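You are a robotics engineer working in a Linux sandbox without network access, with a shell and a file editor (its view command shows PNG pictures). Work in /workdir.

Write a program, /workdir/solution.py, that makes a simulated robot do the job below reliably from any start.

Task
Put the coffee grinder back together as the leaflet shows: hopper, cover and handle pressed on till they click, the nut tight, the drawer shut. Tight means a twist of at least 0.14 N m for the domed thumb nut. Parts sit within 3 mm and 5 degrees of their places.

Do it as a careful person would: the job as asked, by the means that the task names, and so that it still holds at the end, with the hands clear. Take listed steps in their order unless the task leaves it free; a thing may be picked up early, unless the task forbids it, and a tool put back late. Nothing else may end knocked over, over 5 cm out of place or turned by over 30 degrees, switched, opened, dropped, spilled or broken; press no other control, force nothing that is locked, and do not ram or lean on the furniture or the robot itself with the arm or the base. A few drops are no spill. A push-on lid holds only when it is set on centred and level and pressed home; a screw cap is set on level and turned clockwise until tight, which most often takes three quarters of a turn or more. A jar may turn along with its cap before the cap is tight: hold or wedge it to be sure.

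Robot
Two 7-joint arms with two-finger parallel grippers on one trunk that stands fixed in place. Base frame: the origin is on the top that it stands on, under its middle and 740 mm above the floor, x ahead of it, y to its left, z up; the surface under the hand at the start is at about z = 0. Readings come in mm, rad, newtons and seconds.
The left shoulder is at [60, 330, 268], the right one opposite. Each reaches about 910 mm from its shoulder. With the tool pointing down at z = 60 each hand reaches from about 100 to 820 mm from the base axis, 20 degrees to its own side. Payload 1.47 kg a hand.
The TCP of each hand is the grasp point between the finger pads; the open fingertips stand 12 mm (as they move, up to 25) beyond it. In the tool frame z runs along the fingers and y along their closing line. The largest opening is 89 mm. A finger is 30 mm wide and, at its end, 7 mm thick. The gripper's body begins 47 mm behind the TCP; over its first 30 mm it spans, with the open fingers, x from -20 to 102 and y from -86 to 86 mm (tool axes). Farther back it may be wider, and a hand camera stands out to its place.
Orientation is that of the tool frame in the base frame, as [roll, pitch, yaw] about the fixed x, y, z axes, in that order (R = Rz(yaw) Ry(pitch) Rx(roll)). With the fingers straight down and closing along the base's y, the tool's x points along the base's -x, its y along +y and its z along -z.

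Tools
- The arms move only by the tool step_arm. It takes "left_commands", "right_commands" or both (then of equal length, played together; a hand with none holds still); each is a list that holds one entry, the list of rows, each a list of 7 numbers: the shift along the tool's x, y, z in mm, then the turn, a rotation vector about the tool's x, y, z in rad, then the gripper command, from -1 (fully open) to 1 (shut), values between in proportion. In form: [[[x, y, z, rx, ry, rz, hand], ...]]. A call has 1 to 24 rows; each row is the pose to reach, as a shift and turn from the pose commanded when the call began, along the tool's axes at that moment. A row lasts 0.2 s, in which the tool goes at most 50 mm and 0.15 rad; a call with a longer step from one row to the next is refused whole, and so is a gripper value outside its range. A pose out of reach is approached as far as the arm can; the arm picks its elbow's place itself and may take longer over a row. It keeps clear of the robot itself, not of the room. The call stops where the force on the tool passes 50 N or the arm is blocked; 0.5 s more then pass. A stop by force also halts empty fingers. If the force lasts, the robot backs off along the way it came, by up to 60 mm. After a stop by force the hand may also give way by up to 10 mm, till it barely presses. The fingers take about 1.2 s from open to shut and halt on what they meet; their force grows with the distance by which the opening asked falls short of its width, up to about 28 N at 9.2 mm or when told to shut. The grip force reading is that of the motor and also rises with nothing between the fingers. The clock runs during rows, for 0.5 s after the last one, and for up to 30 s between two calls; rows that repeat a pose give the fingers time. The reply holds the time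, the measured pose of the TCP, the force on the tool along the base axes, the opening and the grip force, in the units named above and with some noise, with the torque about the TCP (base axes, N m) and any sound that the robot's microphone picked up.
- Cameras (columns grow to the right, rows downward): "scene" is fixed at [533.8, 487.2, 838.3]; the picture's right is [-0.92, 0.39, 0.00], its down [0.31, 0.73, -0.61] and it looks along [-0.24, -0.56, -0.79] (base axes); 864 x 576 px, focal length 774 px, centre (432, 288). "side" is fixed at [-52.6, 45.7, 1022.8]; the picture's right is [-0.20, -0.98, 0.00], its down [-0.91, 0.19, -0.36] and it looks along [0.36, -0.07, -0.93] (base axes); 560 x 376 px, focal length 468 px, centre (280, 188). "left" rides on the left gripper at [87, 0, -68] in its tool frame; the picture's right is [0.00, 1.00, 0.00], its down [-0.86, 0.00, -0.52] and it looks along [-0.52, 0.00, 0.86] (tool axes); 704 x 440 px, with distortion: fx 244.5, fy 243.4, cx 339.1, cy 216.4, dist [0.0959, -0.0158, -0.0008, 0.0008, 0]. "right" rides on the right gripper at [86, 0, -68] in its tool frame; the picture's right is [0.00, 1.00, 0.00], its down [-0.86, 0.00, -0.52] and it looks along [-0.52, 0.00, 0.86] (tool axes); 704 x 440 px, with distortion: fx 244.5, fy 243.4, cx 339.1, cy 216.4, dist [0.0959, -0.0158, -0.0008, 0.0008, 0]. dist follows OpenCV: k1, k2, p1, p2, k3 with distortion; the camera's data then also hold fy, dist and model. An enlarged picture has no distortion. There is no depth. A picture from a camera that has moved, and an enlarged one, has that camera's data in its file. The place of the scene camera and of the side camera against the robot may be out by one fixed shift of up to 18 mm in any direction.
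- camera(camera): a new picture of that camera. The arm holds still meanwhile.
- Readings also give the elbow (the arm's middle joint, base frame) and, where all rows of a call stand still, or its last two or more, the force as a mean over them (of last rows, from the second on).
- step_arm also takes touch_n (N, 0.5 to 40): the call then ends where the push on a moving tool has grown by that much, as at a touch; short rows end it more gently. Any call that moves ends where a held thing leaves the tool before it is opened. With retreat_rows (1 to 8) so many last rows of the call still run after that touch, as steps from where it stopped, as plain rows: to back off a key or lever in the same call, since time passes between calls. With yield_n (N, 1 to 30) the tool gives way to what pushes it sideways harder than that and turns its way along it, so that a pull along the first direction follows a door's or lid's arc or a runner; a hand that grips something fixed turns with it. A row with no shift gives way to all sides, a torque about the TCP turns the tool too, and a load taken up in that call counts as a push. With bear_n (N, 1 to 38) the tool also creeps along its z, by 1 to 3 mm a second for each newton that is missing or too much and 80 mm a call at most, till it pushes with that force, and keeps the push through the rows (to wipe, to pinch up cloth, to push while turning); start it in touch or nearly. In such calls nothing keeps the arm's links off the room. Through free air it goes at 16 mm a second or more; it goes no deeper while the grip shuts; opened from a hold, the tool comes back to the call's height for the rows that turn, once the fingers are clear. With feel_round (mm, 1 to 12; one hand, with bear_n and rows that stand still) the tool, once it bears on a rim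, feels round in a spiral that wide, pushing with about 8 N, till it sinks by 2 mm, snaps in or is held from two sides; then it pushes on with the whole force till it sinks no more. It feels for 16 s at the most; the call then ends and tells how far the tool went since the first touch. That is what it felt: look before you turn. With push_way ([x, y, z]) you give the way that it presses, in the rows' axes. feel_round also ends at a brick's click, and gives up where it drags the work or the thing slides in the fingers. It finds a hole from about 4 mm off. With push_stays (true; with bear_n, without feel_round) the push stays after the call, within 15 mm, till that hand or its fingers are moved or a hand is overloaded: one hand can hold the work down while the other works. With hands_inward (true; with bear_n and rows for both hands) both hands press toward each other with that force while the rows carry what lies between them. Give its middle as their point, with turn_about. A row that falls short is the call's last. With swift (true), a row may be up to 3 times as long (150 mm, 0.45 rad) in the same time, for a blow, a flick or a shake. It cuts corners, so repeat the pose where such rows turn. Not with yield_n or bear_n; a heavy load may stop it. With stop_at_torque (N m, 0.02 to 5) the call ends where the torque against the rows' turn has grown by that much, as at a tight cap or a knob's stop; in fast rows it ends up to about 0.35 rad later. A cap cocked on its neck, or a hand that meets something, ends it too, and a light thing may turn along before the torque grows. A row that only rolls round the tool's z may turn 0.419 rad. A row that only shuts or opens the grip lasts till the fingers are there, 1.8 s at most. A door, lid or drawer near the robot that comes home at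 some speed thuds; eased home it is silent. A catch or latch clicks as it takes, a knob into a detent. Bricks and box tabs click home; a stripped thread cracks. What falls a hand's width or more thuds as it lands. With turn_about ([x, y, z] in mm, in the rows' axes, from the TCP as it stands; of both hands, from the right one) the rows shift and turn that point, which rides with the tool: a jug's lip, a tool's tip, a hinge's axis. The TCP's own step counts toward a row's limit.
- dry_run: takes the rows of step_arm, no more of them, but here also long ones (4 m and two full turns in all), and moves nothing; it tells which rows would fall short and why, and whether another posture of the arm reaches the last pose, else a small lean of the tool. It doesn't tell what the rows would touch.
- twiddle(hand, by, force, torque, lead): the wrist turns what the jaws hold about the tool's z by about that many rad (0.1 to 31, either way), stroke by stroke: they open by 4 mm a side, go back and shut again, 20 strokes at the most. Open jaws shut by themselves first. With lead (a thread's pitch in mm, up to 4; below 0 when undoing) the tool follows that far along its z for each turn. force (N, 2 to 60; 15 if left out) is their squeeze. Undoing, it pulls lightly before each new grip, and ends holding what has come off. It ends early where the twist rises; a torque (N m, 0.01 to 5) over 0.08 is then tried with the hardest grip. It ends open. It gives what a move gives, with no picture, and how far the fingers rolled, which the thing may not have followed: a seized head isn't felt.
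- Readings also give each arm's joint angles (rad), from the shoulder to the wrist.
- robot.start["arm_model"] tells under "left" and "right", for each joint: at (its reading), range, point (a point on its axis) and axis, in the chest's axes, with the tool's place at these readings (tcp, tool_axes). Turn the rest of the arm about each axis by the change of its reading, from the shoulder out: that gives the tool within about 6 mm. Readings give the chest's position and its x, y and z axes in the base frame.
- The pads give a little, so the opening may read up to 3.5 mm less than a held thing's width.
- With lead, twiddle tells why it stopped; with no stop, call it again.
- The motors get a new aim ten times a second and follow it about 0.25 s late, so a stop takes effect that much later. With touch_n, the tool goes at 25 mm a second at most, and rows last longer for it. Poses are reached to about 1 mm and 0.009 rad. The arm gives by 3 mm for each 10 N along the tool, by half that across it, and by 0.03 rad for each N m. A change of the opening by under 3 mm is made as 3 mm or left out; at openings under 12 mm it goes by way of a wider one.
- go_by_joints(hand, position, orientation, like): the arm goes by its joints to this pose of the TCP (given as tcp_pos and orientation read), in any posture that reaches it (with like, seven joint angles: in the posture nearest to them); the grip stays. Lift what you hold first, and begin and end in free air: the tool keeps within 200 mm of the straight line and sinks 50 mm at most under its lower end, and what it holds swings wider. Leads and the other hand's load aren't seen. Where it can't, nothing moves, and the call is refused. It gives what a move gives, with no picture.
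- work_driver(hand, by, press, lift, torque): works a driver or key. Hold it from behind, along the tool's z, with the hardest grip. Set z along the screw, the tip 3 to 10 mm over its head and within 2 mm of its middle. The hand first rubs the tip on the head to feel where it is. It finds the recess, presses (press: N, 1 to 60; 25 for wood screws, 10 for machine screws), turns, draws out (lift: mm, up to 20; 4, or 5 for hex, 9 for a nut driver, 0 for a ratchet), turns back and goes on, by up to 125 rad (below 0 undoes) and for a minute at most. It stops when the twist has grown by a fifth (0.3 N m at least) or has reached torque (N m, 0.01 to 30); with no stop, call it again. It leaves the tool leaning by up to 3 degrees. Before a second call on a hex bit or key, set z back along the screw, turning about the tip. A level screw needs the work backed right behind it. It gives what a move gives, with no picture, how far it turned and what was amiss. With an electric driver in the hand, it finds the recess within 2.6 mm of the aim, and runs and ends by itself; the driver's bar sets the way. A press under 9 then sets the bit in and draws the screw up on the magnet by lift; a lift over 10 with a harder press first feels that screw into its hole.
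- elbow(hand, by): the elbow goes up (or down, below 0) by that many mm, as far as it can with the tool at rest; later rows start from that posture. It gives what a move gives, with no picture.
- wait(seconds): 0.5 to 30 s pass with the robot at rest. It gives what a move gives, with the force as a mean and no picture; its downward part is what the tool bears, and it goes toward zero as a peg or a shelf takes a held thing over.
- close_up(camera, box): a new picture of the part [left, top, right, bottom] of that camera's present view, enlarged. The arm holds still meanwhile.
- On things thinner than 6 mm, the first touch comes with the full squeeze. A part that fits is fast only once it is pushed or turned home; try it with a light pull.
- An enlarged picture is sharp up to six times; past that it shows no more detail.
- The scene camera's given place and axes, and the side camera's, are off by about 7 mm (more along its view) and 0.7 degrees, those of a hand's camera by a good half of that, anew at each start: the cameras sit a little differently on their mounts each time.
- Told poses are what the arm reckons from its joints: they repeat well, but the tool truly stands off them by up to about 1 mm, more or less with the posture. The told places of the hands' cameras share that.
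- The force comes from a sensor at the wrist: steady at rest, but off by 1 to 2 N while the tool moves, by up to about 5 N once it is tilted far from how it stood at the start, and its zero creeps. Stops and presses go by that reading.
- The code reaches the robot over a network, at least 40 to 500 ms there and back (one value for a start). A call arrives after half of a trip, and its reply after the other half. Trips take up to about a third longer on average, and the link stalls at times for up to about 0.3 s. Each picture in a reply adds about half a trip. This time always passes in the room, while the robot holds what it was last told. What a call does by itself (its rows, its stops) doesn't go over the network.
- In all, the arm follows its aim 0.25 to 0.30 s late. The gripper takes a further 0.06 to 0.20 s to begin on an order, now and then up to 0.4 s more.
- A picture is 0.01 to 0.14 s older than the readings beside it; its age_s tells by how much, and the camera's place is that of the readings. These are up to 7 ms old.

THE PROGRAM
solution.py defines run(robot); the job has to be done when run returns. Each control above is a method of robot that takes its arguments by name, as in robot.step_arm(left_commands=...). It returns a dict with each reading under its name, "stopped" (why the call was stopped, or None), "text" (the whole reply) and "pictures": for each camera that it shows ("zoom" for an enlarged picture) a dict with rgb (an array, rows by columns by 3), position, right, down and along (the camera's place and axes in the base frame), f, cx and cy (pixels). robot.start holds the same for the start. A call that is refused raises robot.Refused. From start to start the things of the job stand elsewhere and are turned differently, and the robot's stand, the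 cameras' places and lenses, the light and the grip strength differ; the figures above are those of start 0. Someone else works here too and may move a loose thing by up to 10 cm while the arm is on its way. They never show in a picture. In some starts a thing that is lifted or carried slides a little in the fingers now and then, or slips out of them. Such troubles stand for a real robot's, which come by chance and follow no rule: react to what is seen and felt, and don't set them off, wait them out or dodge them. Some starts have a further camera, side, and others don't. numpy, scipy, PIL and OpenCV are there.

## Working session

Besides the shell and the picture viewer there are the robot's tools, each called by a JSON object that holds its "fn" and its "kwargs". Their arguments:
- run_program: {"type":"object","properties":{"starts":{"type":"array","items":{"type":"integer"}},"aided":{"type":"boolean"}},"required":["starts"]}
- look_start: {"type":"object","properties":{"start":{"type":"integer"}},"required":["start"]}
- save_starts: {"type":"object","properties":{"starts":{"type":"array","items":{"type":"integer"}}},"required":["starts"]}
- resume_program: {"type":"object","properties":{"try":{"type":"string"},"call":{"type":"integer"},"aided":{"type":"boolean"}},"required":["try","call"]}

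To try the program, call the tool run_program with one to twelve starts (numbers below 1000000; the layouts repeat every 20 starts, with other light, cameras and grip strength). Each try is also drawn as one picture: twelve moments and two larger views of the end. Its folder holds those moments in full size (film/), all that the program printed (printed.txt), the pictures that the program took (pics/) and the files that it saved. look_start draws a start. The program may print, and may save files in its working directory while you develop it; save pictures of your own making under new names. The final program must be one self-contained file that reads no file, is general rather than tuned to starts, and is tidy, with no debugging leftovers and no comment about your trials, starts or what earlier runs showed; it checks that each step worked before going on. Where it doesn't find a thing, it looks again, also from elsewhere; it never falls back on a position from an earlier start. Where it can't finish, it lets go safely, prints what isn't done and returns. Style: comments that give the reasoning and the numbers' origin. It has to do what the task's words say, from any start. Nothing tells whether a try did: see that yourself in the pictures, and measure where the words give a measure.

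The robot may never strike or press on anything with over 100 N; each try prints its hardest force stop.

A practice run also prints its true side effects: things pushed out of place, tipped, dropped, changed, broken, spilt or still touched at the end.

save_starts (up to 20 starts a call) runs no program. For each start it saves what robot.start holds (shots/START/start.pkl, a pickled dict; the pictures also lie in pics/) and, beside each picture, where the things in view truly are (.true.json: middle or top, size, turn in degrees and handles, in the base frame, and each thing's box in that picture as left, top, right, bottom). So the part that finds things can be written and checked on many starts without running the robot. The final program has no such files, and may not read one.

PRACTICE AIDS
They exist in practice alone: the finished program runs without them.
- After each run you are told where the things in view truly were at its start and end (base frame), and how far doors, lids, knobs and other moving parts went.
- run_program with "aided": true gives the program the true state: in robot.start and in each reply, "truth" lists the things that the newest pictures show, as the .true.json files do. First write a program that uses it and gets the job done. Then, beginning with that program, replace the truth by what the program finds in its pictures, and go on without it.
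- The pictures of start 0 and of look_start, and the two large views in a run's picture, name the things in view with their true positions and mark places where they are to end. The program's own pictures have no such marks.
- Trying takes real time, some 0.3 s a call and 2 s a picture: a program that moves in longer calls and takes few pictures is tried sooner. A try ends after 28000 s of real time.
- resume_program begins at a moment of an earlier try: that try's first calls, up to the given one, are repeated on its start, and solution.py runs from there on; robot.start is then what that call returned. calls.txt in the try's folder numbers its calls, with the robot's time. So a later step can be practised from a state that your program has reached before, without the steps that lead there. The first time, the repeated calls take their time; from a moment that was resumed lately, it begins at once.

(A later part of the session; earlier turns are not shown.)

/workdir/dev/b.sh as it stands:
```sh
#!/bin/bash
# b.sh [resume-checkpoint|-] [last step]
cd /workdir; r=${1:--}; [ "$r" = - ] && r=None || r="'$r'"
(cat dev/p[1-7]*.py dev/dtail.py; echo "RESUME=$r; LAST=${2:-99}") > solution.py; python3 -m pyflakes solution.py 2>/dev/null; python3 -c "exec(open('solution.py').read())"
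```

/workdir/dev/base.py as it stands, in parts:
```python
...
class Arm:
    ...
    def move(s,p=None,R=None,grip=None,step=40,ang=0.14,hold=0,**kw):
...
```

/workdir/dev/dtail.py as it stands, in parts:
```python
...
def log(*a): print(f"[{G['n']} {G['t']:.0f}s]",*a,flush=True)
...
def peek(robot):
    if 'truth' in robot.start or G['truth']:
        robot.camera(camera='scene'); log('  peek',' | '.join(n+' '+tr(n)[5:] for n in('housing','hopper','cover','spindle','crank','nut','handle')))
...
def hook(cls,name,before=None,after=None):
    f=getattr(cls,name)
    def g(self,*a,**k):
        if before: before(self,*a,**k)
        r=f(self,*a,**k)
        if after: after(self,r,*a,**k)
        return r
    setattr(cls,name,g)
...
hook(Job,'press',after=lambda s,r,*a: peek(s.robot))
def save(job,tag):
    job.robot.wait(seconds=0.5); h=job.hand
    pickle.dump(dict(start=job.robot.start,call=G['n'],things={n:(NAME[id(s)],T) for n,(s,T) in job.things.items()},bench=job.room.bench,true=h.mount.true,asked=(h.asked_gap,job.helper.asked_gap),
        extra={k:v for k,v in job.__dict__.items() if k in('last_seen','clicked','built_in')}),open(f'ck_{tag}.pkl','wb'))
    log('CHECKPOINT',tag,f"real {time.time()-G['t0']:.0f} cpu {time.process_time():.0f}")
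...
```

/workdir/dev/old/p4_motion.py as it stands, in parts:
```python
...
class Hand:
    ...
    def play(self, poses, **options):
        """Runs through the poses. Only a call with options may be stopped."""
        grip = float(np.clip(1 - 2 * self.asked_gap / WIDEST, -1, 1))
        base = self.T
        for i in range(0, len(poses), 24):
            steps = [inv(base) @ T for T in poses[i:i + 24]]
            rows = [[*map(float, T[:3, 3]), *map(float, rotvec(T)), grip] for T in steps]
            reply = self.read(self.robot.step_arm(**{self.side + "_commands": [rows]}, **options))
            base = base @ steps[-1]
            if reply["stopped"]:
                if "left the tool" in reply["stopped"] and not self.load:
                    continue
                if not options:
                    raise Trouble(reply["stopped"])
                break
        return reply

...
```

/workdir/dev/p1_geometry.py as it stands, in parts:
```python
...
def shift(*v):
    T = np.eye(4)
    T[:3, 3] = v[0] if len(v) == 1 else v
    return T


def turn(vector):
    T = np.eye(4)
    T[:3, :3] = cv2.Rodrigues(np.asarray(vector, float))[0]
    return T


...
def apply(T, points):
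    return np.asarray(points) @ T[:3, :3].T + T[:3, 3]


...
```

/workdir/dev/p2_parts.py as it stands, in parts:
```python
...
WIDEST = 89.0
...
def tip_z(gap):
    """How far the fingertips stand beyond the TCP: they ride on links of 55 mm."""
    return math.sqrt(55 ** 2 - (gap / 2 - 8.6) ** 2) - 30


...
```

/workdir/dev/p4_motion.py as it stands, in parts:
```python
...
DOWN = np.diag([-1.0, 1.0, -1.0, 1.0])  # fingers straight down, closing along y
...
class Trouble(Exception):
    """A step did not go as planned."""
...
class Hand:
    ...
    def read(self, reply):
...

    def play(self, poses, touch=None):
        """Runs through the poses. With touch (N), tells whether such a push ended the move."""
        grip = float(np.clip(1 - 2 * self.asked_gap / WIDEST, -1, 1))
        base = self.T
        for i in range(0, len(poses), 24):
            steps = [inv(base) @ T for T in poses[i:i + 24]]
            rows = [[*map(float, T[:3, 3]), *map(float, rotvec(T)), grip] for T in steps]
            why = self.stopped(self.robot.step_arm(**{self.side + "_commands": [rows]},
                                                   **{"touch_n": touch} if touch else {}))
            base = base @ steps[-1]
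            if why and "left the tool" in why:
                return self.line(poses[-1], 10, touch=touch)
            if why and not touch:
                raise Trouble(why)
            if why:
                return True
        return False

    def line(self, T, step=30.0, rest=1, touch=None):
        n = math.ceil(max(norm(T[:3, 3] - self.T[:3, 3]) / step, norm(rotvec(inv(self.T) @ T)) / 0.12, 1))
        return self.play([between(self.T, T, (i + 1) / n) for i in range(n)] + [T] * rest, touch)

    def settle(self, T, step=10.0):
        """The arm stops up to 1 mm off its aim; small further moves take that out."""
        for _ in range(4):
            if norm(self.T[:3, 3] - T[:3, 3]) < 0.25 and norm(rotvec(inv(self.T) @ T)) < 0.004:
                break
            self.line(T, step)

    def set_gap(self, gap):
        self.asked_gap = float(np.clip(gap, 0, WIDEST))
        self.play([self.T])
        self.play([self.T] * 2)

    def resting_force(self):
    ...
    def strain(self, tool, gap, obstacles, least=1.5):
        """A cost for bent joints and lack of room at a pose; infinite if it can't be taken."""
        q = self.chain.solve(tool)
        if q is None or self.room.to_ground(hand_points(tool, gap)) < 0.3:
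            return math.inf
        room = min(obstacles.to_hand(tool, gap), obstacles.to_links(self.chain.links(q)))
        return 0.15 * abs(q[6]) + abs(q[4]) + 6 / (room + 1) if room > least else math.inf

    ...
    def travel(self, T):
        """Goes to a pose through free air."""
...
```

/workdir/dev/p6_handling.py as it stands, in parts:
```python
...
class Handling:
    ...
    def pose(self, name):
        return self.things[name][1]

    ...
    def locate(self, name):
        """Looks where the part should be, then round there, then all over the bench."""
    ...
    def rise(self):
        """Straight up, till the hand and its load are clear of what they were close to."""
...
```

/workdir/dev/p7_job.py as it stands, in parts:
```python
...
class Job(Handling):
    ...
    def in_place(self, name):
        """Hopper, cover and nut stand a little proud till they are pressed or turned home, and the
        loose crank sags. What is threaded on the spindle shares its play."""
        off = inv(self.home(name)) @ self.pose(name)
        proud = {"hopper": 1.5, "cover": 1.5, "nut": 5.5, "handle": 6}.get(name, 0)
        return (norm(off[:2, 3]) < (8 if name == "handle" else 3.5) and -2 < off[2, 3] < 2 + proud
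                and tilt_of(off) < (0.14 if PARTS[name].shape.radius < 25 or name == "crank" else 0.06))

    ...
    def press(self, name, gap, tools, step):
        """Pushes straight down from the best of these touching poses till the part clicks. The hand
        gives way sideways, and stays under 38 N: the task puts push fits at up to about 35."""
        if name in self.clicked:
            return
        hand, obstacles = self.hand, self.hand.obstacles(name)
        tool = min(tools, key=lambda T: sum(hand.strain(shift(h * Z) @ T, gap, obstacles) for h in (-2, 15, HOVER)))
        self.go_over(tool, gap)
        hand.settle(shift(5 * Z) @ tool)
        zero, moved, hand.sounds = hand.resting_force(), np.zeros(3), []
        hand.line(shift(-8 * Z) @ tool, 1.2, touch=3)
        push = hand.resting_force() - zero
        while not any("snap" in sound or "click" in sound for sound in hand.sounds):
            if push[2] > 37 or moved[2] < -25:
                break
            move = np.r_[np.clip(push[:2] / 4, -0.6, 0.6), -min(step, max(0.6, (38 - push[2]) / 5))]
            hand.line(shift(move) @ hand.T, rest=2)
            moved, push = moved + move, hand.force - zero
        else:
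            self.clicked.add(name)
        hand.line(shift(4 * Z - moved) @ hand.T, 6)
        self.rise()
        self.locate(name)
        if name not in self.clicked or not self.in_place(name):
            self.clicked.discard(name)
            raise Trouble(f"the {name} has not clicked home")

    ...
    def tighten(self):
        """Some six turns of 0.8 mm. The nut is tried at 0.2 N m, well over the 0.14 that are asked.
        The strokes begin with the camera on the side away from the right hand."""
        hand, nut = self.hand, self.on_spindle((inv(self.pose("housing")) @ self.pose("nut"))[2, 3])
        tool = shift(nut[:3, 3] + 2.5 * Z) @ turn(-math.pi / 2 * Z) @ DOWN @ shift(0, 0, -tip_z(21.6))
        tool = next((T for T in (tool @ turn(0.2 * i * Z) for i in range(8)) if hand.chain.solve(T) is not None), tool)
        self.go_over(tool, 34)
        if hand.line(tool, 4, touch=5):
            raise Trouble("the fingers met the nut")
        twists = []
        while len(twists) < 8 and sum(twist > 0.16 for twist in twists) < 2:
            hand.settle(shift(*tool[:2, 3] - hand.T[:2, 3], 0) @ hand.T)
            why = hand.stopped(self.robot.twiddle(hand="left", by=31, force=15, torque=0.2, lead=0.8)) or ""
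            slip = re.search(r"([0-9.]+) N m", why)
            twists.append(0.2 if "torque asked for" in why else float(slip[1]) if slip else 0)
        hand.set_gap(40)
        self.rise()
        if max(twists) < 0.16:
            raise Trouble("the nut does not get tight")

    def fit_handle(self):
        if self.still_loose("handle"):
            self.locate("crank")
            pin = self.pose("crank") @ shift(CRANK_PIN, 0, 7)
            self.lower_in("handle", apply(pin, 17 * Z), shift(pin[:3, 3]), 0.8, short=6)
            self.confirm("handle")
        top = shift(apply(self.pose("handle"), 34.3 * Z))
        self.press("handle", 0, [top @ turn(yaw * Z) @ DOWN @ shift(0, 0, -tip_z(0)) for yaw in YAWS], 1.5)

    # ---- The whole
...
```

{"fn": "resume_program", "kwargs": {"try": "035_start0", "call": 753, "aided": true}}

```text
start 0: the program ran to its end; ended at 1698 s after 211 calls; force stops 0; side effects: none; picture: runs/036_start0/film.png
truly, at the start (base frame, mm): grounds drawer middle [342.0, -329.0, 19.0], turned 88.0 degrees; burr ring middle [486.0, 87.0, 26.0], turned -170.0 degrees; burr spindle middle [475.0, -180.0, 86.0], turned -90.0 degrees; knurled collar middle [475.0, -250.0, 20.0], turned -90.0 degrees; fibre washer middle [415.0, -250.0, 20.0], turned -90.0 degrees; grinder crank middle [430.0, -324.0, 18.0], turned -95.0 degrees; bean hopper middle [217.0, -45.0, 32.0], turned 67.0 degrees; hopper cover middle [318.0, 223.0, 20.0], turned -85.0 degrees; domed thumb nut middle [402.0, -197.0, 20.0], turned -85.0 degrees; crank handle middle [507.0, 165.0, 27.0], turned -77.0 degrees; grinder housing middle [420.0, -55.0, 58.0], turned -90.0 degrees; coffee grinder work board middle [365.0, -55.0, 21.0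], turned -90.0 degrees; coffee grinder leaflet middle [636.0, -199.0, 133.0], turned -89.0 degrees
truly, at the end (base frame, mm): grounds drawer middle [404.0, -56.0, 39.0], turned -90.0 degrees; burr ring middle [484.0, 88.0, 26.0], turned -171.0 degrees; burr spindle middle [421.0, -56.0, 140.0], turned -103.0 degrees; knurled collar middle [421.0, -56.0, 184.0], turned -52.0 degrees; fibre washer middle [421.0, -56.0, 190.0], turned -79.0 degrees; grinder crank middle [422.0, -94.0, 203.0], turned -88.0 degrees; bean hopper middle [421.0, -56.0, 128.0], turned 173.0 degrees; hopper cover middle [421.0, -56.0, 161.0], turned -54.0 degrees; domed thumb nut middle [421.0, -57.0, 215.0], turned 73.0 degrees; crank handle middle [423.0, -133.0, 216.0], turned -152.0 degrees; blue hand towel middle [208.0, -487.0, 585.0], its own corners [[335.0, -486.0, 433.0], [98.0, -479.0, 444.0], [73.0, -490.0, 456.0], [343.0, -497.0, 461.0]], 6% lying open; grinder housing middle [421.0, -56.0, 58.0], turned -90.0 degrees; coffee grinder work board middle [365.0, -55.0, 21.0], turned -90.0 degrees; coffee grinder leaflet middle [636.0, -199.0, 133.0], turned -89.0 degrees
0.63 e167 [507.  163.7  27.2] y0.0 t0.0 moved [0.  0.1 0. ] 0.0deg TRUE [507.0, 165.0, 27.0] y-77.0 t0
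[894 1596s]  fit look_closely crank 0.35 e189 [421.5 -94.7 202.3] y-88.9 t0.6 moved [ 1.3 -1.   0.1] 1.3deg TRUE [422.0, -94.0, 202.0] y-89.0 t1
[894 1596s] pick handle lean 0.00 cost 0.6 gap 45 w 29 [ 0.    0.   37.68]
[900 1607s]  fit pick handle 0.75 e81 [507.4 163.5  27.2] y0.0 t0.0 moved [ 0.4 -0.2  0. ] 0.0deg TRUE [507.0, 165.0, 27.0] y-77.0 t0
[912 1621s]  fit seen_in_hand handle 0.61 e46 [507.9 162.6  27.5] y0.2 t1.0 moved [ 0.2 -1.4 -0.7] 1.1deg TRUE [508.0, 164.0, 27.0] y-76.0 t1
[913 1623s]  gap 28.7
[917 1628s]  fit seen_in_hand handle 0.68 e53 [ 420.9 -134.9  251.1] y-74.8 t1.1 moved [ 0.1  0.1 -1.1] 0.3deg TRUE [422.0, -134.0, 252.0] y-152.0 t1
[917 1628s]  load [ 0.1  0.  -1.1] y-0.0 t0.3 28.7 TRUE [422.0, -134.0, 252.0] y-152.0 t1
[922 1634s]   force [ 422.3 -134.3  257.1] [-0.8  0.9 -1.2]
[923 1639s]  fed handle [0.5 0.6 1.5]
[932 1653s]  fit look_closely handle 0.54 e148 [ 422.4 -134.6  215.3] y-74.8 t0.5 moved [-0.3 -1.4 -0.4] 0.5deg TRUE [423.0, -133.0, 216.0] y-151.0 t1
[940 1665s]   force [ 422.9 -134.6  262.2] [-0.7  1.  -1. ]
[942 1668s]   force [ 422.5 -134.7  257.6] [-0.9  1.1 -0.5]
[943 1670s]   push [ 422.5 -134.8  257.5] [-0.8  1.   1.2]
[944 1671s]   push [ 422.9 -134.9  257.3] [-0.9  1.4  3.9]
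[945 1672s]   push [ 422.5 -134.9  257.2] [-0.7  1.2  5.1]
[946 1673s]   push [ 423.1 -134.7  257. ] [-0.9  1.   7.2]
[947 1674s]   push [ 423.2 -134.9  256.9] [-0.7  1.8  8.6]
[948 1676s]   push [ 423.7 -134.8  256.9] [-0.9  1.3  9.7]
[949 1677s]   push [ 423.6 -135.1  256.7] [-0.8  2.4 12.2]
[950 1678s] HEARD pop
[950 1678s]   push [ 423.  -136.9  255.1] [-0.6 -1.4 11. ]
[951 1679s]   push [ 422.9 -137.3  254.9] [-0.5 -0.7 12.4]
[952 1681s]   push [ 423.6 -138.   254.8] [-0.9 -0.6 13.6]
[953 1682s]   push [ 423.9 -138.5  254.5] [-0.6 -0.2 16.2]
[954 1683s] HEARD snap
[954 1683s]   push [ 423.3 -139.3  254.2] [-0.1 -1.4 16.9]
[962 1696s]  fit look_closely handle 0.56 e156 [ 422.9 -134.6  215. ] y-74.8 t0.8 moved [ 0.5  0.  -0.4] 0.3deg TRUE [423.0, -133.0, 216.0] y-152.0 t1
[963 1696s]   peek housing [421.0, -56.0, 58.0] y-90.0 t0 | hopper [421.0, -56.0, 128.0] y173.0 t0 | cover [421.0, -56.0, 161.0] y-54.0 t0 | spindle [421.0, -56.0, 140.0] y-103.0 t1 | crank [422.0, -94.0, 203.0] y-88.0 t1 | nut [421.0, -57.0, 215.0] y73.0 t1 | handle [423.0, -133.0, 216.0] y-152.0 t1
[964 1698s] CHECKPOINT 10 real 1811 cpu 24
[964 1698s] FINISHED
```

```bash
cd /workdir; cut -c1-260 runs/036_start0/printed.txt | head -32; ls runs/036_start0/film
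```

```text
[753 0s] ===== nut
[762 1238s]  fit look_closely nut 0.45 e110 [ 402.  -198.1   18.5] y0.1 t1.0 moved [0.2 0.1 0.8] 3.6deg TRUE [402.0, -197.0, 20.0] y-85.0 t0
[762 1238s]  fit levelled nut 0.42 e102 [ 401.9 -198.3   19.5] y0.1 t0.0 moved [-0.1 -0.2  0. ] 0.0deg TRUE [402.0, -197.0, 20.0] y-85.0 t0
[771 1250s]  fit see_spindle spindle 0.46 e26 [420.6 -56.2 139.4] y-75.1 t0.6 moved [-0.5 -0.5  0.2] 7.4deg TRUE [421.0, -55.0, 139.0] y-90.0 t0
[771 1250s] spindle tip [-1.06 -0.99  0.  ] [421.2 -55.6  63.2] y-60.3 t0.6 TRUE [421.0, -55.0, 139.0] y-90.0 t0
[771 1250s] pick nut lean 0.20 cost 2.4 gap 38 w 21.6 [-3.85  3.85 29.51]
[778 1263s]  fit pick nut 0.46 e39 [ 401.8 -198.7   19.5] y0.1 t0.0 moved [-0.  -0.5  0. ] 0.0deg TRUE [402.0, -197.0, 20.0] y-85.0 t0
[790 1276s]  fit seen_in_hand nut 0.35 e16 [ 400.5 -199.2   19.4] y0.0 t1.1 moved [-1.2 -0.9 -0. ] 1.0deg TRUE [401.0, -198.0, 20.0] y-85.0 t0
[791 1280s]  gap 22.0
[795 1284s]  fit seen_in_hand nut 0.38 e19 [418.5 -57.1 246. ] y-0.2 t2.1 moved [-0.2  0.  -0.4] 1.1deg TRUE [420.0, -56.0, 246.0] y-85.0 t0
[795 1284s]  load [ 0. -0.  0.] y-0.0 t0.0 22.0 TRUE [420.0, -56.0, 246.0] y-85.0 t0
[800 1289s]   force [416.4 -52.9 248.6] [-1.4  0.6 -1. ]
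[801 1293s]  fed nut [0.8 0.6 0.3]
[810 1307s]  fit look_closely nut 0.45 e116 [420.1 -56.7 217.8] y-0.7 t0.3 moved [-0.6 -0.7 -1. ] 0.4deg TRUE [421.0, -55.0, 219.0] y-85.0 t0
[816 1316s]  fit look_closely crank 0.32 e160 [420.4 -93.6 200. ] y-90.4 t4.5 moved [-0.5  0.5 -0.5] 0.9deg TRUE [421.0, -93.0, 201.0] y-90.0 t4
[819 1321s]  random route right 3
[840 1419s] twiddle 20.944 7 [420.8, -55.9, 231.8] [-0.9, 0.7, -0.9] [-0.09, -0.12, 0.02] 33.6 -2.724 R [-0.2, 0.1, 0.5] 
[841 1419s]   peek housing [421.0, -55.0, 58.0] y-90.0 t0 | hopper [421.0, -55.0, 127.0] y172.0 t0 | cover [421.0, -55.0, 160.0] y-54.0 t0 | spindle [421.0, -55.0, 139.0] y-99.0 t1 | crank [421.0, -93.0, 202.0] y-91.0 t1 | nut [421.0, -56.0, 216.0] y160.0 t1 |
[846 1483s] twiddle 15.708 6 [420.4, -56.7, 230.1] [-0.6, 0.6, -0.9] [-0.07, -0.09, 0.03] 32.8 -2.73 R [-0.6, 0.0, 0.3] 
[847 1483s]   peek housing [421.0, -55.0, 58.0] y-90.0 t0 | hopper [421.0, -55.0, 127.0] y173.0 t0 | cover [421.0, -55.0, 160.0] y-54.0 t0 | spindle [421.0, -56.0, 139.0] y-100.0 t1 | crank [420.0, -93.0, 202.0] y-90.0 t1 | nut [421.0, -56.0, 214.0] y-13.0 t1 
[852 1524s] STOP twiddle the twist at the wrist rose to the torque asked for
[852 1524s] twiddle 3.229 4 [421.2, -57.5, 230.1] [-0.9, 0.6, -1.2] [-0.09, -0.13, 0.03] 32.8 -0.407 R [-0.3, -0.2, 0.2] 
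[853 1524s]   peek housing [421.0, -56.0, 58.0] y-90.0 t0 | hopper [421.0, -56.0, 127.0] y172.0 t0 | cover [421.0, -56.0, 160.0] y-54.0 t0 | spindle [421.0, -56.0, 139.0] y-102.0 t1 | crank [422.0, -93.0, 202.0] y-88.0 t1 | nut [421.0, -57.0, 214.0] y92.0 t1 |
[858 1541s] STOP twiddle the twist at the wrist rose to the torque asked for
[858 1541s] twiddle 0.297 2 [420.6, -56.6, 230.0] [-0.8, 0.6, -1.3] [-0.09, -0.12, 0.02] 32.8 -0.77 R [-0.4, -0.2, 0.2] 
[859 1541s]   peek housing [421.0, -56.0, 58.0] y-90.0 t0 | hopper [421.0, -56.0, 127.0] y172.0 t0 | cover [421.0, -56.0, 160.0] y-54.0 t0 | spindle [421.0, -56.0, 139.0] y-103.0 t1 | crank [422.0, -94.0, 202.0] y-89.0 t1 | nut [421.0, -57.0, 214.0] y72.0 t1 |
[865 1549s]  random route right 7
[873 1561s]   peek housing [421.0, -56.0, 58.0] y-90.0 t0 | hopper [421.0, -56.0, 127.0] y172.0 t0 | cover [421.0, -56.0, 160.0] y-54.0 t0 | spindle [421.0, -56.0, 139.0] y-103.0 t1 | crank [422.0, -94.0, 202.0] y-89.0 t1 | nut [421.0, -57.0, 214.0] y72.0 t1 |
[880 1574s]  fit look_closely nut 0.44 e92 [420.5 -58.2 213.1] y-0.6 t1.1 moved [ 0.4 -1.4 -4.7] 1.4deg TRUE [421.0, -57.0, 214.0] y72.0 t1
[881 1575s] CHECKPOINT 9 real 1600 cpu 16
[881 1575s] ===== handle
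[887 1585s]  fit look_closely handle 0.64 e171 [507.  163.6  26.5] y0.0 t0.1 moved [-0.4 -0.7  0.4] 1.9deg TRUE [507.0, 165.0, 27.0] y-77.0 t0
00_552s.png
01_614s.png
02_719s.png
03_800s.png
04_892s.png
05_994s.png
06_1165s.png
07_1293s.png
08_1419s.png
09_1524s.png
10_1643s.png
11_1698s.png
```

View /workdir/runs/036_start0/film.png

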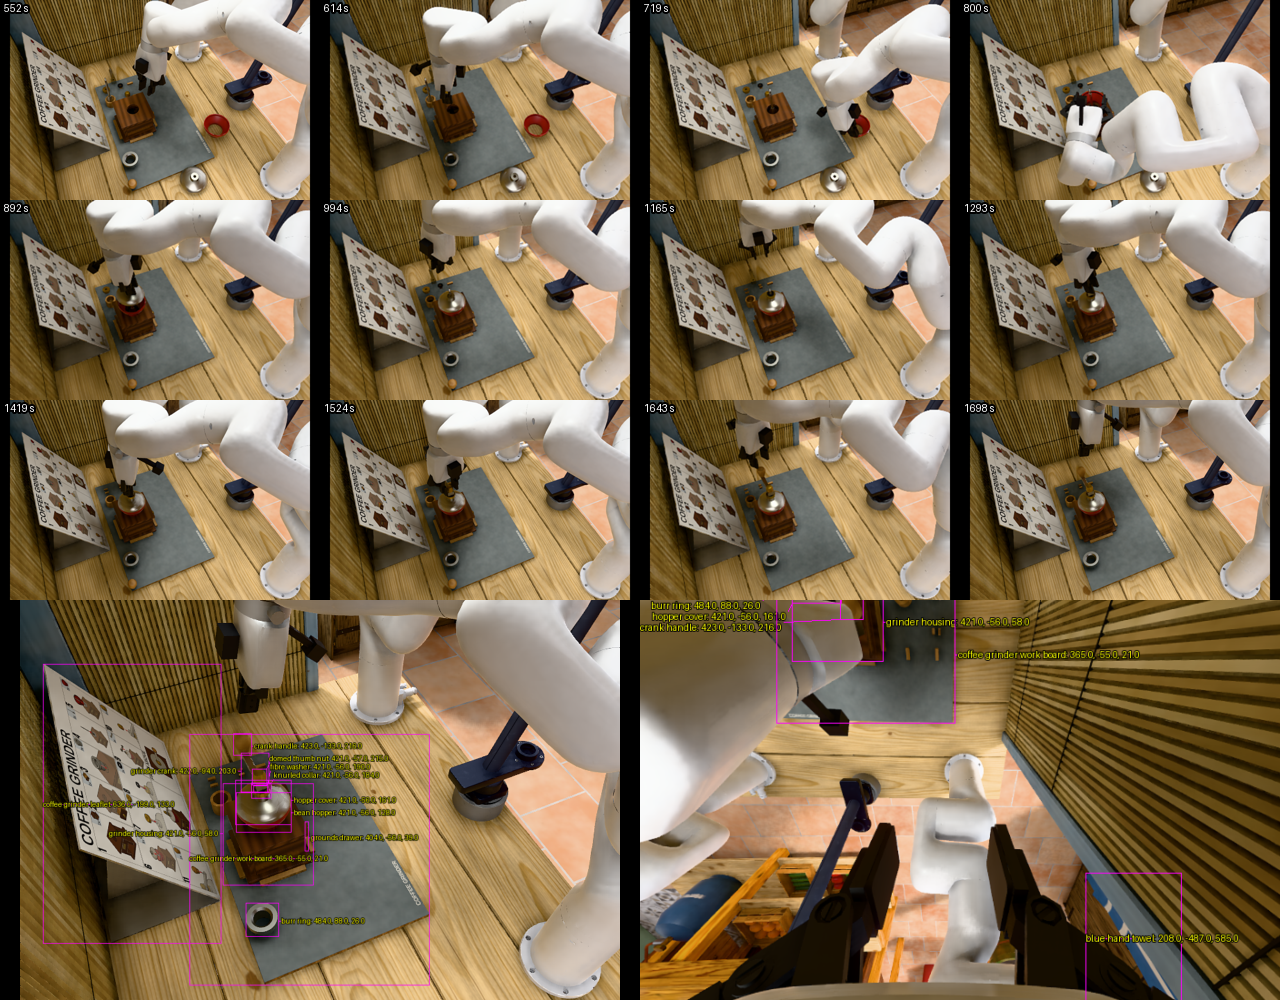

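```bash
cd /workdir; python3 - <<'E'
p='dev/p7_job.py'; s=open(p).read()
def rep(a,b):
    global s
    assert s.count(a)==1,(s.count(a),a)
    s=s.replace(a,b)
rep('''        top = shift(apply(self.pose("handle"), 34.3 * Z))
        self.press("handle", 0, [top @ turn(yaw * Z) @ DOWN @ shift(0, 0, -tip_z(0)) for yaw in YAWS], 1.5)
''','''        if "handle" not in self.clicked:
            self.pinch_handle()

    def pinch_handle(self):
        """A push so far off the axis would lever the hopper off the housing. So the hand lies level
        and pinches the handle and the crank's end together, 42 mm in all."""
        hand, obstacles = self.hand, self.hand.obstacles()
        middle = shift(apply(self.pose("handle"), (34.3 - 7) / 2 * Z))
        tools = [middle @ turn(yaw * Z) @ DOWN @ turn(side * math.pi / 2 * X) @ shift(0, 0, 13 - tip_z(42))
                 for yaw in YAWS for side in (1, -1)]
        tool = min(tools, key=lambda T: sum(hand.strain(T @ shift(0, 0, -d), 62, obstacles) for d in (0, 25, 55)))
        hand.set_gap(62)
        hand.travel(tool @ shift(0, 0, -55))
        hand.settle(tool @ shift(0, 0, -55))
        hand.sounds = []
        try:
            if hand.line(tool, 5, touch=4):
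                raise Trouble("the fingers met the crank")
            hand.settle(tool)
            for gap in (47, 41, 38, 0):
                hand.set_gap(gap, give_way=2)
                if hand.heard_click():
                    self.clicked.add("handle")
                    break
        finally:
            hand.set_gap(62)
            hand.line(tool @ shift(0, 0, -55), 12)
        self.locate("handle")
        if "handle" not in self.clicked or not self.in_place("handle"):
            self.clicked.discard("handle")
            raise Trouble("the handle has not clicked home")
''')
rep('''        while not any("snap" in sound or "click" in sound for sound in hand.sounds):''','''        while not hand.heard_click():''')
rep('''        hand.set_gap(40)
        self.rise()
        if max(twists)''','''        self.centre_square()
        hand.set_gap(40)
        self.rise()
        if max(twists)''')
rep('''    def fit_handle(self):''','''    def centre_square(self):
        hand = self.hand
        hand.set_gap(0)
        start = hand.T
        for a in (0.06, 0.12, 0.18, 0.24, 0.3):
            hand.line(start @ turn(-a * Z))
            r = self.robot.wait(seconds=0.5)
            log('back', a, r['left_torque'], r['right_ft_force'])
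            peek(self.robot)

    def fit_handle(self):''')
open(p,'w').write(s)
p='dev/p4_motion.py'; s=open(p).read()
rep('''    def play(self, poses, touch=None):
        """Runs through the poses. With touch (N), tells whether such a push ended the move."""
''','''    def heard_click(self):
        return any("snap" in sound or "click" in sound for sound in self.sounds)

    def play(self, poses, touch=None, give_way=None):
        """Runs through the poses. With touch (N), tells whether such a push ended the move."""
        options = {key: n for key, n in (("touch_n", touch), ("yield_n", give_way)) if n}
''')
rep('''self.robot.step_arm(**{self.side + "_commands": [rows]},
                                                   **{"touch_n": touch} if touch else {}))''','''self.robot.step_arm(**{self.side + "_commands": [rows]}, **options))''')
rep('''    def set_gap(self, gap):
        self.asked_gap = float(np.clip(gap, 0, WIDEST))
        self.play([self.T])
        self.play([self.T] * 2)
''','''    def set_gap(self, gap, give_way=None):
        self.asked_gap = float(np.clip(gap, 0, WIDEST))
        self.play([self.T] * (8 if give_way else 1), give_way=give_way)
        self.play([self.T] * 2)
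''')
open(p,'w').write(s)
p='dev/dtail.py'; s=open(p).read()
s=s.replace("def save(job,tag):","hook(Job,'pinch_handle',after=lambda s,r,*a: peek(s.robot))\nhook(Hand,'set_gap',after=lambda s,r,g,give_way=None: give_way and log('  pinch',g,s.gap,s.T[:3,3].round(1),s.T[:3,1],s.force,s.robot.wait(seconds=0.5)['left_grip_force']))\ndef save(job,tag):")
open(p,'w').write(s)
E
dev/b.sh 035_start0/ck_8.pkl
```

```text
(no output)
```

{"fn": "resume_program", "kwargs": {"try": "035_start0", "call": 753, "aided": true}}

```text
start 0: the program ran to its end; ended at 1799 s after 266 calls; force stops 6, the hardest at 72 N; side effects: none; picture: runs/037_start0/film.png
truly, at the start (base frame, mm): grounds drawer middle [342.0, -329.0, 19.0], turned 88.0 degrees; burr ring middle [486.0, 87.0, 26.0], turned -170.0 degrees; burr spindle middle [475.0, -180.0, 86.0], turned -90.0 degrees; knurled collar middle [475.0, -250.0, 20.0], turned -90.0 degrees; fibre washer middle [415.0, -250.0, 20.0], turned -90.0 degrees; grinder crank middle [430.0, -324.0, 18.0], turned -95.0 degrees; bean hopper middle [217.0, -45.0, 32.0], turned 67.0 degrees; hopper cover middle [318.0, 223.0, 20.0], turned -85.0 degrees; domed thumb nut middle [402.0, -197.0, 20.0], turned -85.0 degrees; crank handle middle [507.0, 165.0, 27.0], turned -77.0 degrees; grinder housing middle [420.0, -55.0, 58.0], turned -90.0 degrees; coffee grinder work board middle [365.0, -55.0, 21.0], turned -90.0 degrees; coffee grinder leaflet middle [636.0, -199.0, 133.0], turned -89.0 degrees
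truly, at the end (base frame, mm): grounds drawer middle [404.0, -57.0, 39.0], turned -90.0 degrees; burr ring middle [484.0, 88.0, 26.0], turned -171.0 degrees; burr spindle middle [422.0, -57.0, 140.0], turned -106.0 degrees; knurled collar middle [422.0, -57.0, 184.0], turned -54.0 degrees; fibre washer middle [423.0, -57.0, 190.0], turned -82.0 degrees; grinder crank middle [422.0, -95.0, 203.0], turned -92.0 degrees; bean hopper middle [421.0, -56.0, 128.0], turned 171.0 degrees; hopper cover middle [422.0, -57.0, 161.0], turned -55.0 degrees; domed thumb nut middle [423.0, -58.0, 215.0], turned 81.0 degrees; crank handle middle [420.0, -134.0, 217.0], turned -170.0 degrees; blue hand towel middle [208.0, -487.0, 585.0], its own corners [[335.0, -486.0, 433.0], [98.0, -479.0, 444.0], [73.0, -490.0, 456.0], [343.0, -497.0, 461.0]], 6% lying open; grinder housing middle [421.0, -56.0, 58.0], turned -90.0 degrees; coffee grinder work board middle [365.0, -55.0, 21.0], turned -90.0 degrees; coffee grinder leaflet middle [636.0, -199.0, 133.0], turned -89.0 degrees
0, -57.0, 215.0] y84.0 t1 | handle [423.0, -133.0, 217.0] y-157.0 t1
[982 1734s]  fit look_closely handle 0.52 e146 [ 422.4 -134.4  216.6] y-74.9 t0.4 moved [-0.3 -0.2  0.2] 0.1deg TRUE [423.0, -133.0, 217.0] y-157.0 t1
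[987 1745s] STOP go_by_joints stopped (left hand): the force on the tool passed its limit at 60 N (the readings are from after the stop); the commanded pose is now the measured one
Trying again: stopped (left hand): the force on the tool passed its limit at 60 N (the readings are from after the stop); the commanded pose is now the measured one
[990 1748s]   peek housing [421.0, -56.0, 58.0] y-90.0 t0 | hopper [421.0, -56.0, 128.0] y172.0 t0 | cover [421.0, -56.0, 161.0] y-55.0 t0 | spindle [421.0, -56.0, 140.0] y-104.0 t1 | crank [422.0, -94.0, 203.0] y-90.0 t1 | nut [422.0, -57.0, 215.0] y84.0 t1 | handle [422.0, -133.0, 217.0] y-160.0 t1
[996 1758s]  fit look_closely handle 0.51 e142 [ 421.5 -134.   216.7] y-74.9 t0.2 moved [-0.9  0.4  0.1] 0.3deg TRUE [422.0, -133.0, 217.0] y-160.0 t1
[1001 1770s] STOP go_by_joints stopped (left hand): the force on the tool passed its limit at 70 N (the readings are from after the stop); the commanded pose is now the measured one
Trying again: stopped (left hand): the force on the tool passed its limit at 70 N (the readings are from after the stop); the commanded pose is now the measured one
[1004 1773s]   peek housing [421.0, -56.0, 58.0] y-90.0 t0 | hopper [421.0, -56.0, 128.0] y171.0 t0 | cover [422.0, -56.0, 161.0] y-55.0 t0 | spindle [422.0, -56.0, 140.0] y-106.0 t1 | crank [421.0, -94.0, 203.0] y-92.0 t1 | nut [422.0, -57.0, 215.0] y82.0 t1 | handle [420.0, -133.0, 217.0] y-164.0 t1
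[1010 1783s]  fit look_closely handle 0.50 e141 [ 419.8 -134.5  216.5] y-74.9 t0.4 moved [-1.7 -0.5 -0.1] 0.3deg TRUE [420.0, -133.0, 217.0] y-164.0 t1
[1016 1795s] STOP go_by_joints stopped (left hand): the force on the tool passed its limit at 71 N (the readings are from after the stop); the commanded pose is now the measured one
Trying again: stopped (left hand): the force on the tool passed its limit at 71 N (the readings are from after the stop); the commanded pose is now the measured one
[1019 1798s]   peek housing [421.0, -56.0, 58.0] y-90.0 t0 | hopper [421.0, -56.0, 128.0] y171.0 t0 | cover [422.0, -57.0, 161.0] y-55.0 t0 | spindle [422.0, -57.0, 140.0] y-106.0 t1 | crank [422.0, -95.0, 203.0] y-92.0 t1 | nut [423.0, -58.0, 215.0] y81.0 t1 | handle [420.0, -134.0, 217.0] y-170.0 t1
[1019 1798s] NOT DONE handle
```

```bash
cd /workdir; cut -c1-250 runs/037_start0/printed.txt | sed -n '14,62p' | sed 's/housing \[[^|]*| hopper/hopper/'; grep -n "" runs/037_start0/calls.txt | sed -n '940,960p' | tr '\n' ';'
```

```text
[806 1302s]  fit look_closely nut 0.48 e123 [419.9 -56.6 217.7] y-2.1 t0.7 moved [-0.6 -0.5 -1. ] 0.8deg TRUE [420.0, -55.0, 219.0] y-87.0 t1
[812 1311s]  fit look_closely crank 0.38 e205 [420.4 -93.9 200.3] y-89.8 t4.3 moved [-0.5  0.2 -0.2] 0.6deg TRUE [421.0, -93.0, 201.0] y-90.0 t4
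[816 1320s]  random route right 3
[837 1419s] twiddle 20.944 7 [422.4, -55.6, 232.1] [-1.0, 0.6, -0.8] [-0.09, -0.14, 0.02] 33.9 -2.733 R [-0.2, -0.2, -0.1] 
[838 1419s]   peek hopper [421.0, -55.0, 127.0] y173.0 t0 | cover [421.0, -55.0, 160.0] y-54.0 t0 | spindle [422.0, -55.0, 139.0] y-100.0 t0 | crank [421.0, -92.0, 203.0] y-91.0 t0 | nut [422.0, -55.0, 216.0] 
[843 1483s] twiddle 15.708 6 [421.8, -54.8, 231.1] [-0.8, 0.8, -1.0] [-0.11, -0.1, 0.03] 32.8 -2.726 R [-0.7, -0.3, 0.0] 
[844 1483s]   peek hopper [421.0, -55.0, 127.0] y173.0 t0 | cover [421.0, -55.0, 160.0] y-54.0 t0 | spindle [422.0, -55.0, 139.0] y-100.0 t0 | crank [421.0, -92.0, 203.0] y-91.0 t0 | nut [422.0, -55.0, 214.0] 
[846 1521s] STOP twiddle it turns too hard, or the strokes slip, at about 0.19 N m
[846 1521s] twiddle 3.194 4 [422.2, -57.6, 230.4] [-0.9, 0.6, -1.2] [-0.09, -0.14, 0.03] 32.8 -0.295 R [-0.2, 0.0, 0.2] 
[847 1521s]   peek hopper [421.0, -55.0, 127.0] y172.0 t0 | cover [421.0, -55.0, 160.0] y-54.0 t0 | spindle [422.0, -55.0, 139.0] y-103.0 t1 | crank [423.0, -93.0, 202.0] y-89.0 t1 | nut [422.0, -56.0, 214.0] 
[852 1538s] STOP twiddle the twist at the wrist rose to the torque asked for
[852 1538s] twiddle 0.192 2 [420.7, -56.9, 230.1] [-0.8, 0.6, -1.3] [-0.1, -0.12, 0.02] 32.8 -0.796 R [-0.5, 0.0, 0.1] 
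[853 1538s]   peek hopper [421.0, -55.0, 127.0] y172.0 t0 | cover [421.0, -55.0, 160.0] y-54.0 t0 | spindle [421.0, -55.0, 139.0] y-105.0 t1 | crank [421.0, -93.0, 202.0] y-90.0 t1 | nut [421.0, -56.0, 214.0] 
[857 1543s] back 0.06 [-0.03, -0.1, -0.05] [0.5, -1.0, 0.3]
[858 1543s]   peek hopper [421.0, -55.0, 127.0] y172.0 t0 | cover [421.0, -55.0, 160.0] y-54.0 t0 | spindle [421.0, -55.0, 140.0] y-100.0 t1 | crank [423.0, -93.0, 202.0] y-88.0 t1 | nut [421.0, -56.0, 214.0] 
[860 1545s] back 0.12 [-0.06, -0.07, -0.06] [0.4, -0.5, 0.9]
[861 1545s]   peek hopper [421.0, -55.0, 127.0] y172.0 t0 | cover [421.0, -55.0, 160.0] y-54.0 t0 | spindle [421.0, -55.0, 140.0] y-98.0 t1 | crank [422.0, -93.0, 202.0] y-87.0 t1 | nut [421.0, -56.0, 214.0] y
[863 1547s] back 0.18 [-0.03, -0.05, -0.09] [0.9, -1.2, 0.2]
[864 1547s]   peek hopper [421.0, -55.0, 127.0] y172.0 t0 | cover [421.0, -55.0, 160.0] y-54.0 t0 | spindle [421.0, -55.0, 140.0] y-97.0 t1 | crank [423.0, -93.0, 202.0] y-88.0 t1 | nut [421.0, -56.0, 214.0] y
[866 1550s] back 0.24 [0.0, -0.04, -0.08] [0.8, -0.7, 0.4]
[867 1550s]   peek hopper [421.0, -55.0, 127.0] y172.0 t0 | cover [421.0, -55.0, 160.0] y-54.0 t0 | spindle [421.0, -55.0, 139.0] y-97.0 t1 | crank [423.0, -93.0, 202.0] y-87.0 t1 | nut [421.0, -56.0, 214.0] y
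[869 1552s] back 0.3 [-0.01, -0.02, -0.1] [1.0, -1.4, -0.1]
[870 1552s]   peek hopper [421.0, -55.0, 127.0] y172.0 t0 | cover [421.0, -55.0, 160.0] y-54.0 t0 | spindle [422.0, -55.0, 139.0] y-96.0 t1 | crank [423.0, -93.0, 202.0] y-88.0 t1 | nut [421.0, -56.0, 214.0] y
[876 1560s]  random route right 6
[883 1571s]   peek hopper [421.0, -55.0, 127.0] y172.0 t0 | cover [421.0, -55.0, 160.0] y-54.0 t0 | spindle [421.0, -55.0, 139.0] y-101.0 t1 | crank [422.0, -93.0, 202.0] y-88.0 t1 | nut [421.0, -56.0, 214.0] 
[890 1584s]  fit look_closely nut 0.46 e94 [421.  -57.5 213.1] y-2.1 t0.7 moved [ 1.1 -0.9 -4.6] 1.2deg TRUE [421.0, -56.0, 214.0] y85.0 t1
[891 1585s] CHECKPOINT 9 real 858 cpu 14
[891 1585s] ===== handle
[897 1595s]  fit look_closely handle 0.65 e173 [506.9 163.6  26.4] y0.0 t0.1 moved [-0.4 -0.7  0.4] 2.0deg TRUE [507.0, 165.0, 27.0] y-77.0 t0
[897 1595s]  fit levelled handle 0.63 e165 [507.  163.7  27.2] y0.0 t0.0 moved [0.1 0.1 0. ] 0.0deg TRUE [507.0, 165.0, 27.0] y-77.0 t0
[903 1604s]  fit look_closely crank 0.32 e166 [422.1 -93.8 201.5] y-88.6 t0.8 moved [ 2.1 -0.3 -0.7] 1.6deg TRUE [422.0, -93.0, 202.0] y-88.0 t1
[903 1604s] pick handle lean 0.00 cost 0.6 gap 45 w 29 [ 0.    0.   37.68]
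[909 1614s]  fit pick handle 0.73 e78 [507.4 163.7  27.2] y0.0 t0.0 moved [ 0.4 -0.   0. ] 0.0deg TRUE [507.0, 165.0, 27.0] y-77.0 t0
[921 1628s]  fit seen_in_hand handle 0.58 e43 [507.7 163.2  27.6] y0.1 t1.1 moved [ 0.2 -1.3  0.1] 1.1deg TRUE [507.0, 165.0, 27.0] y-77.0 t1
[922 1630s]  gap 28.7
[925 1634s]  fit seen_in_hand handle 0.67 e52 [ 422.5 -131.9  250.7] y-74.9 t1.2 moved [ 0.4  0.2 -0.9] 0.3deg TRUE [424.0, -131.0, 251.0] y-152.0 t1
[925 1634s]  load [0. 0. 0.] y-0.0 t0.0 28.7 TRUE [424.0, -131.0, 251.0] y-152.0 t1
[930 1640s]   force [ 423.2 -132.7  255. ] [-0.9  0.9 -1.1]
[931 1646s]  fed handle [ 0.1 -0.1  2.9]
[940 1659s]  fit look_closely handle 0.54 e149 [ 422.9 -133.8  215.4] y-74.9 t0.4 moved [-0.2 -0.6 -0.9] 0.3deg TRUE [423.0, -133.0, 216.0] y-152.0 t1
[945 1671s] HEARD pop, pop
[945 1671s] STOP go_by_joints stopped (left hand): the force on the tool passed its limit at 72 N (the readings are from after the stop); the commanded pose is now the measured one
Trying again: stopped (left hand): the force on the tool passed its limit at 72 N (the readings are from after the stop); the commanded pose is now the measured one
[948 1674s]   peek hopper [421.0, -56.0, 128.0] y172.0 t0 | cover [421.0, -56.0, 161.0] y-54.0 t0 | spindle [422.0, -56.0, 140.0] y-103.0 t1 | crank [423.0, -94.0, 203.0] y-89.0 t1 | nut [422.0, -57.0, 215.0] 
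[954 1684s]  fit look_closely handle 0.52 e148 [ 423.2 -133.7  216.6] y-74.9 t0.4 moved [0.3 0.1 1.2] 0.2deg TRUE [423.0, -132.0, 217.0] y-151.0 t1
[959 1696s] STOP go_by_joints stopped (left hand): the force on the tool passed its limit at 61 N (the readings are from after the stop); the commanded pose is now the measured one
Trying again: stopped (left hand): the force on the tool passed its limit at 61 N (the readings are from after the stop); the commanded pose is now the measured one
[962 1699s]   peek hopper [421.0, -56.0, 128.0] y172.0 t0 | cover [421.0, -56.0, 161.0] y-55.0 t0 | spindle [422.0, -56.0, 140.0] y-103.0 t1 | crank [423.0, -94.0, 203.0] y-89.0 t1 | nut [422.0, -57.0, 215.0] 
[968 1709s]  fit look_closely handle 0.51 e145 [ 422.7 -134.2  216.4] y-74.9 t0.4 moved [-0.5 -0.5 -0.2] 0.1deg TRUE [423.0, -133.0, 217.0] y-156.0 t1
940:940 1659.3 s close_up;941:941 1661.4 s step_arm;942:942 1662.5 s step_arm;943:943 1666.2 s go_by_joints;944:944 1669.6 s go_by_joints;945:945 1671.0 s go_by_joints;946:946 1672.7 s step_arm;947:947 1674.3 s step_arm;948:948 1674.4 s camera;949:949 1677.5 s go_by_joints;950:950 1677.6 s close_up;951:951 1681.2 s go_by_joints;952:952 1681.3 s close_up;953:953 1684.4 s go_by_joints;954:954 1684.5 s close_up;955:955 1686.1 s step_arm;956:956 1687.1 s step_arm;957:957 1690.9 s go_by_joints;958:958 1694.2 s go_by_joints;959:959 1695.7 s go_by_joints;960:960 1697.3 s step_arm;
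```

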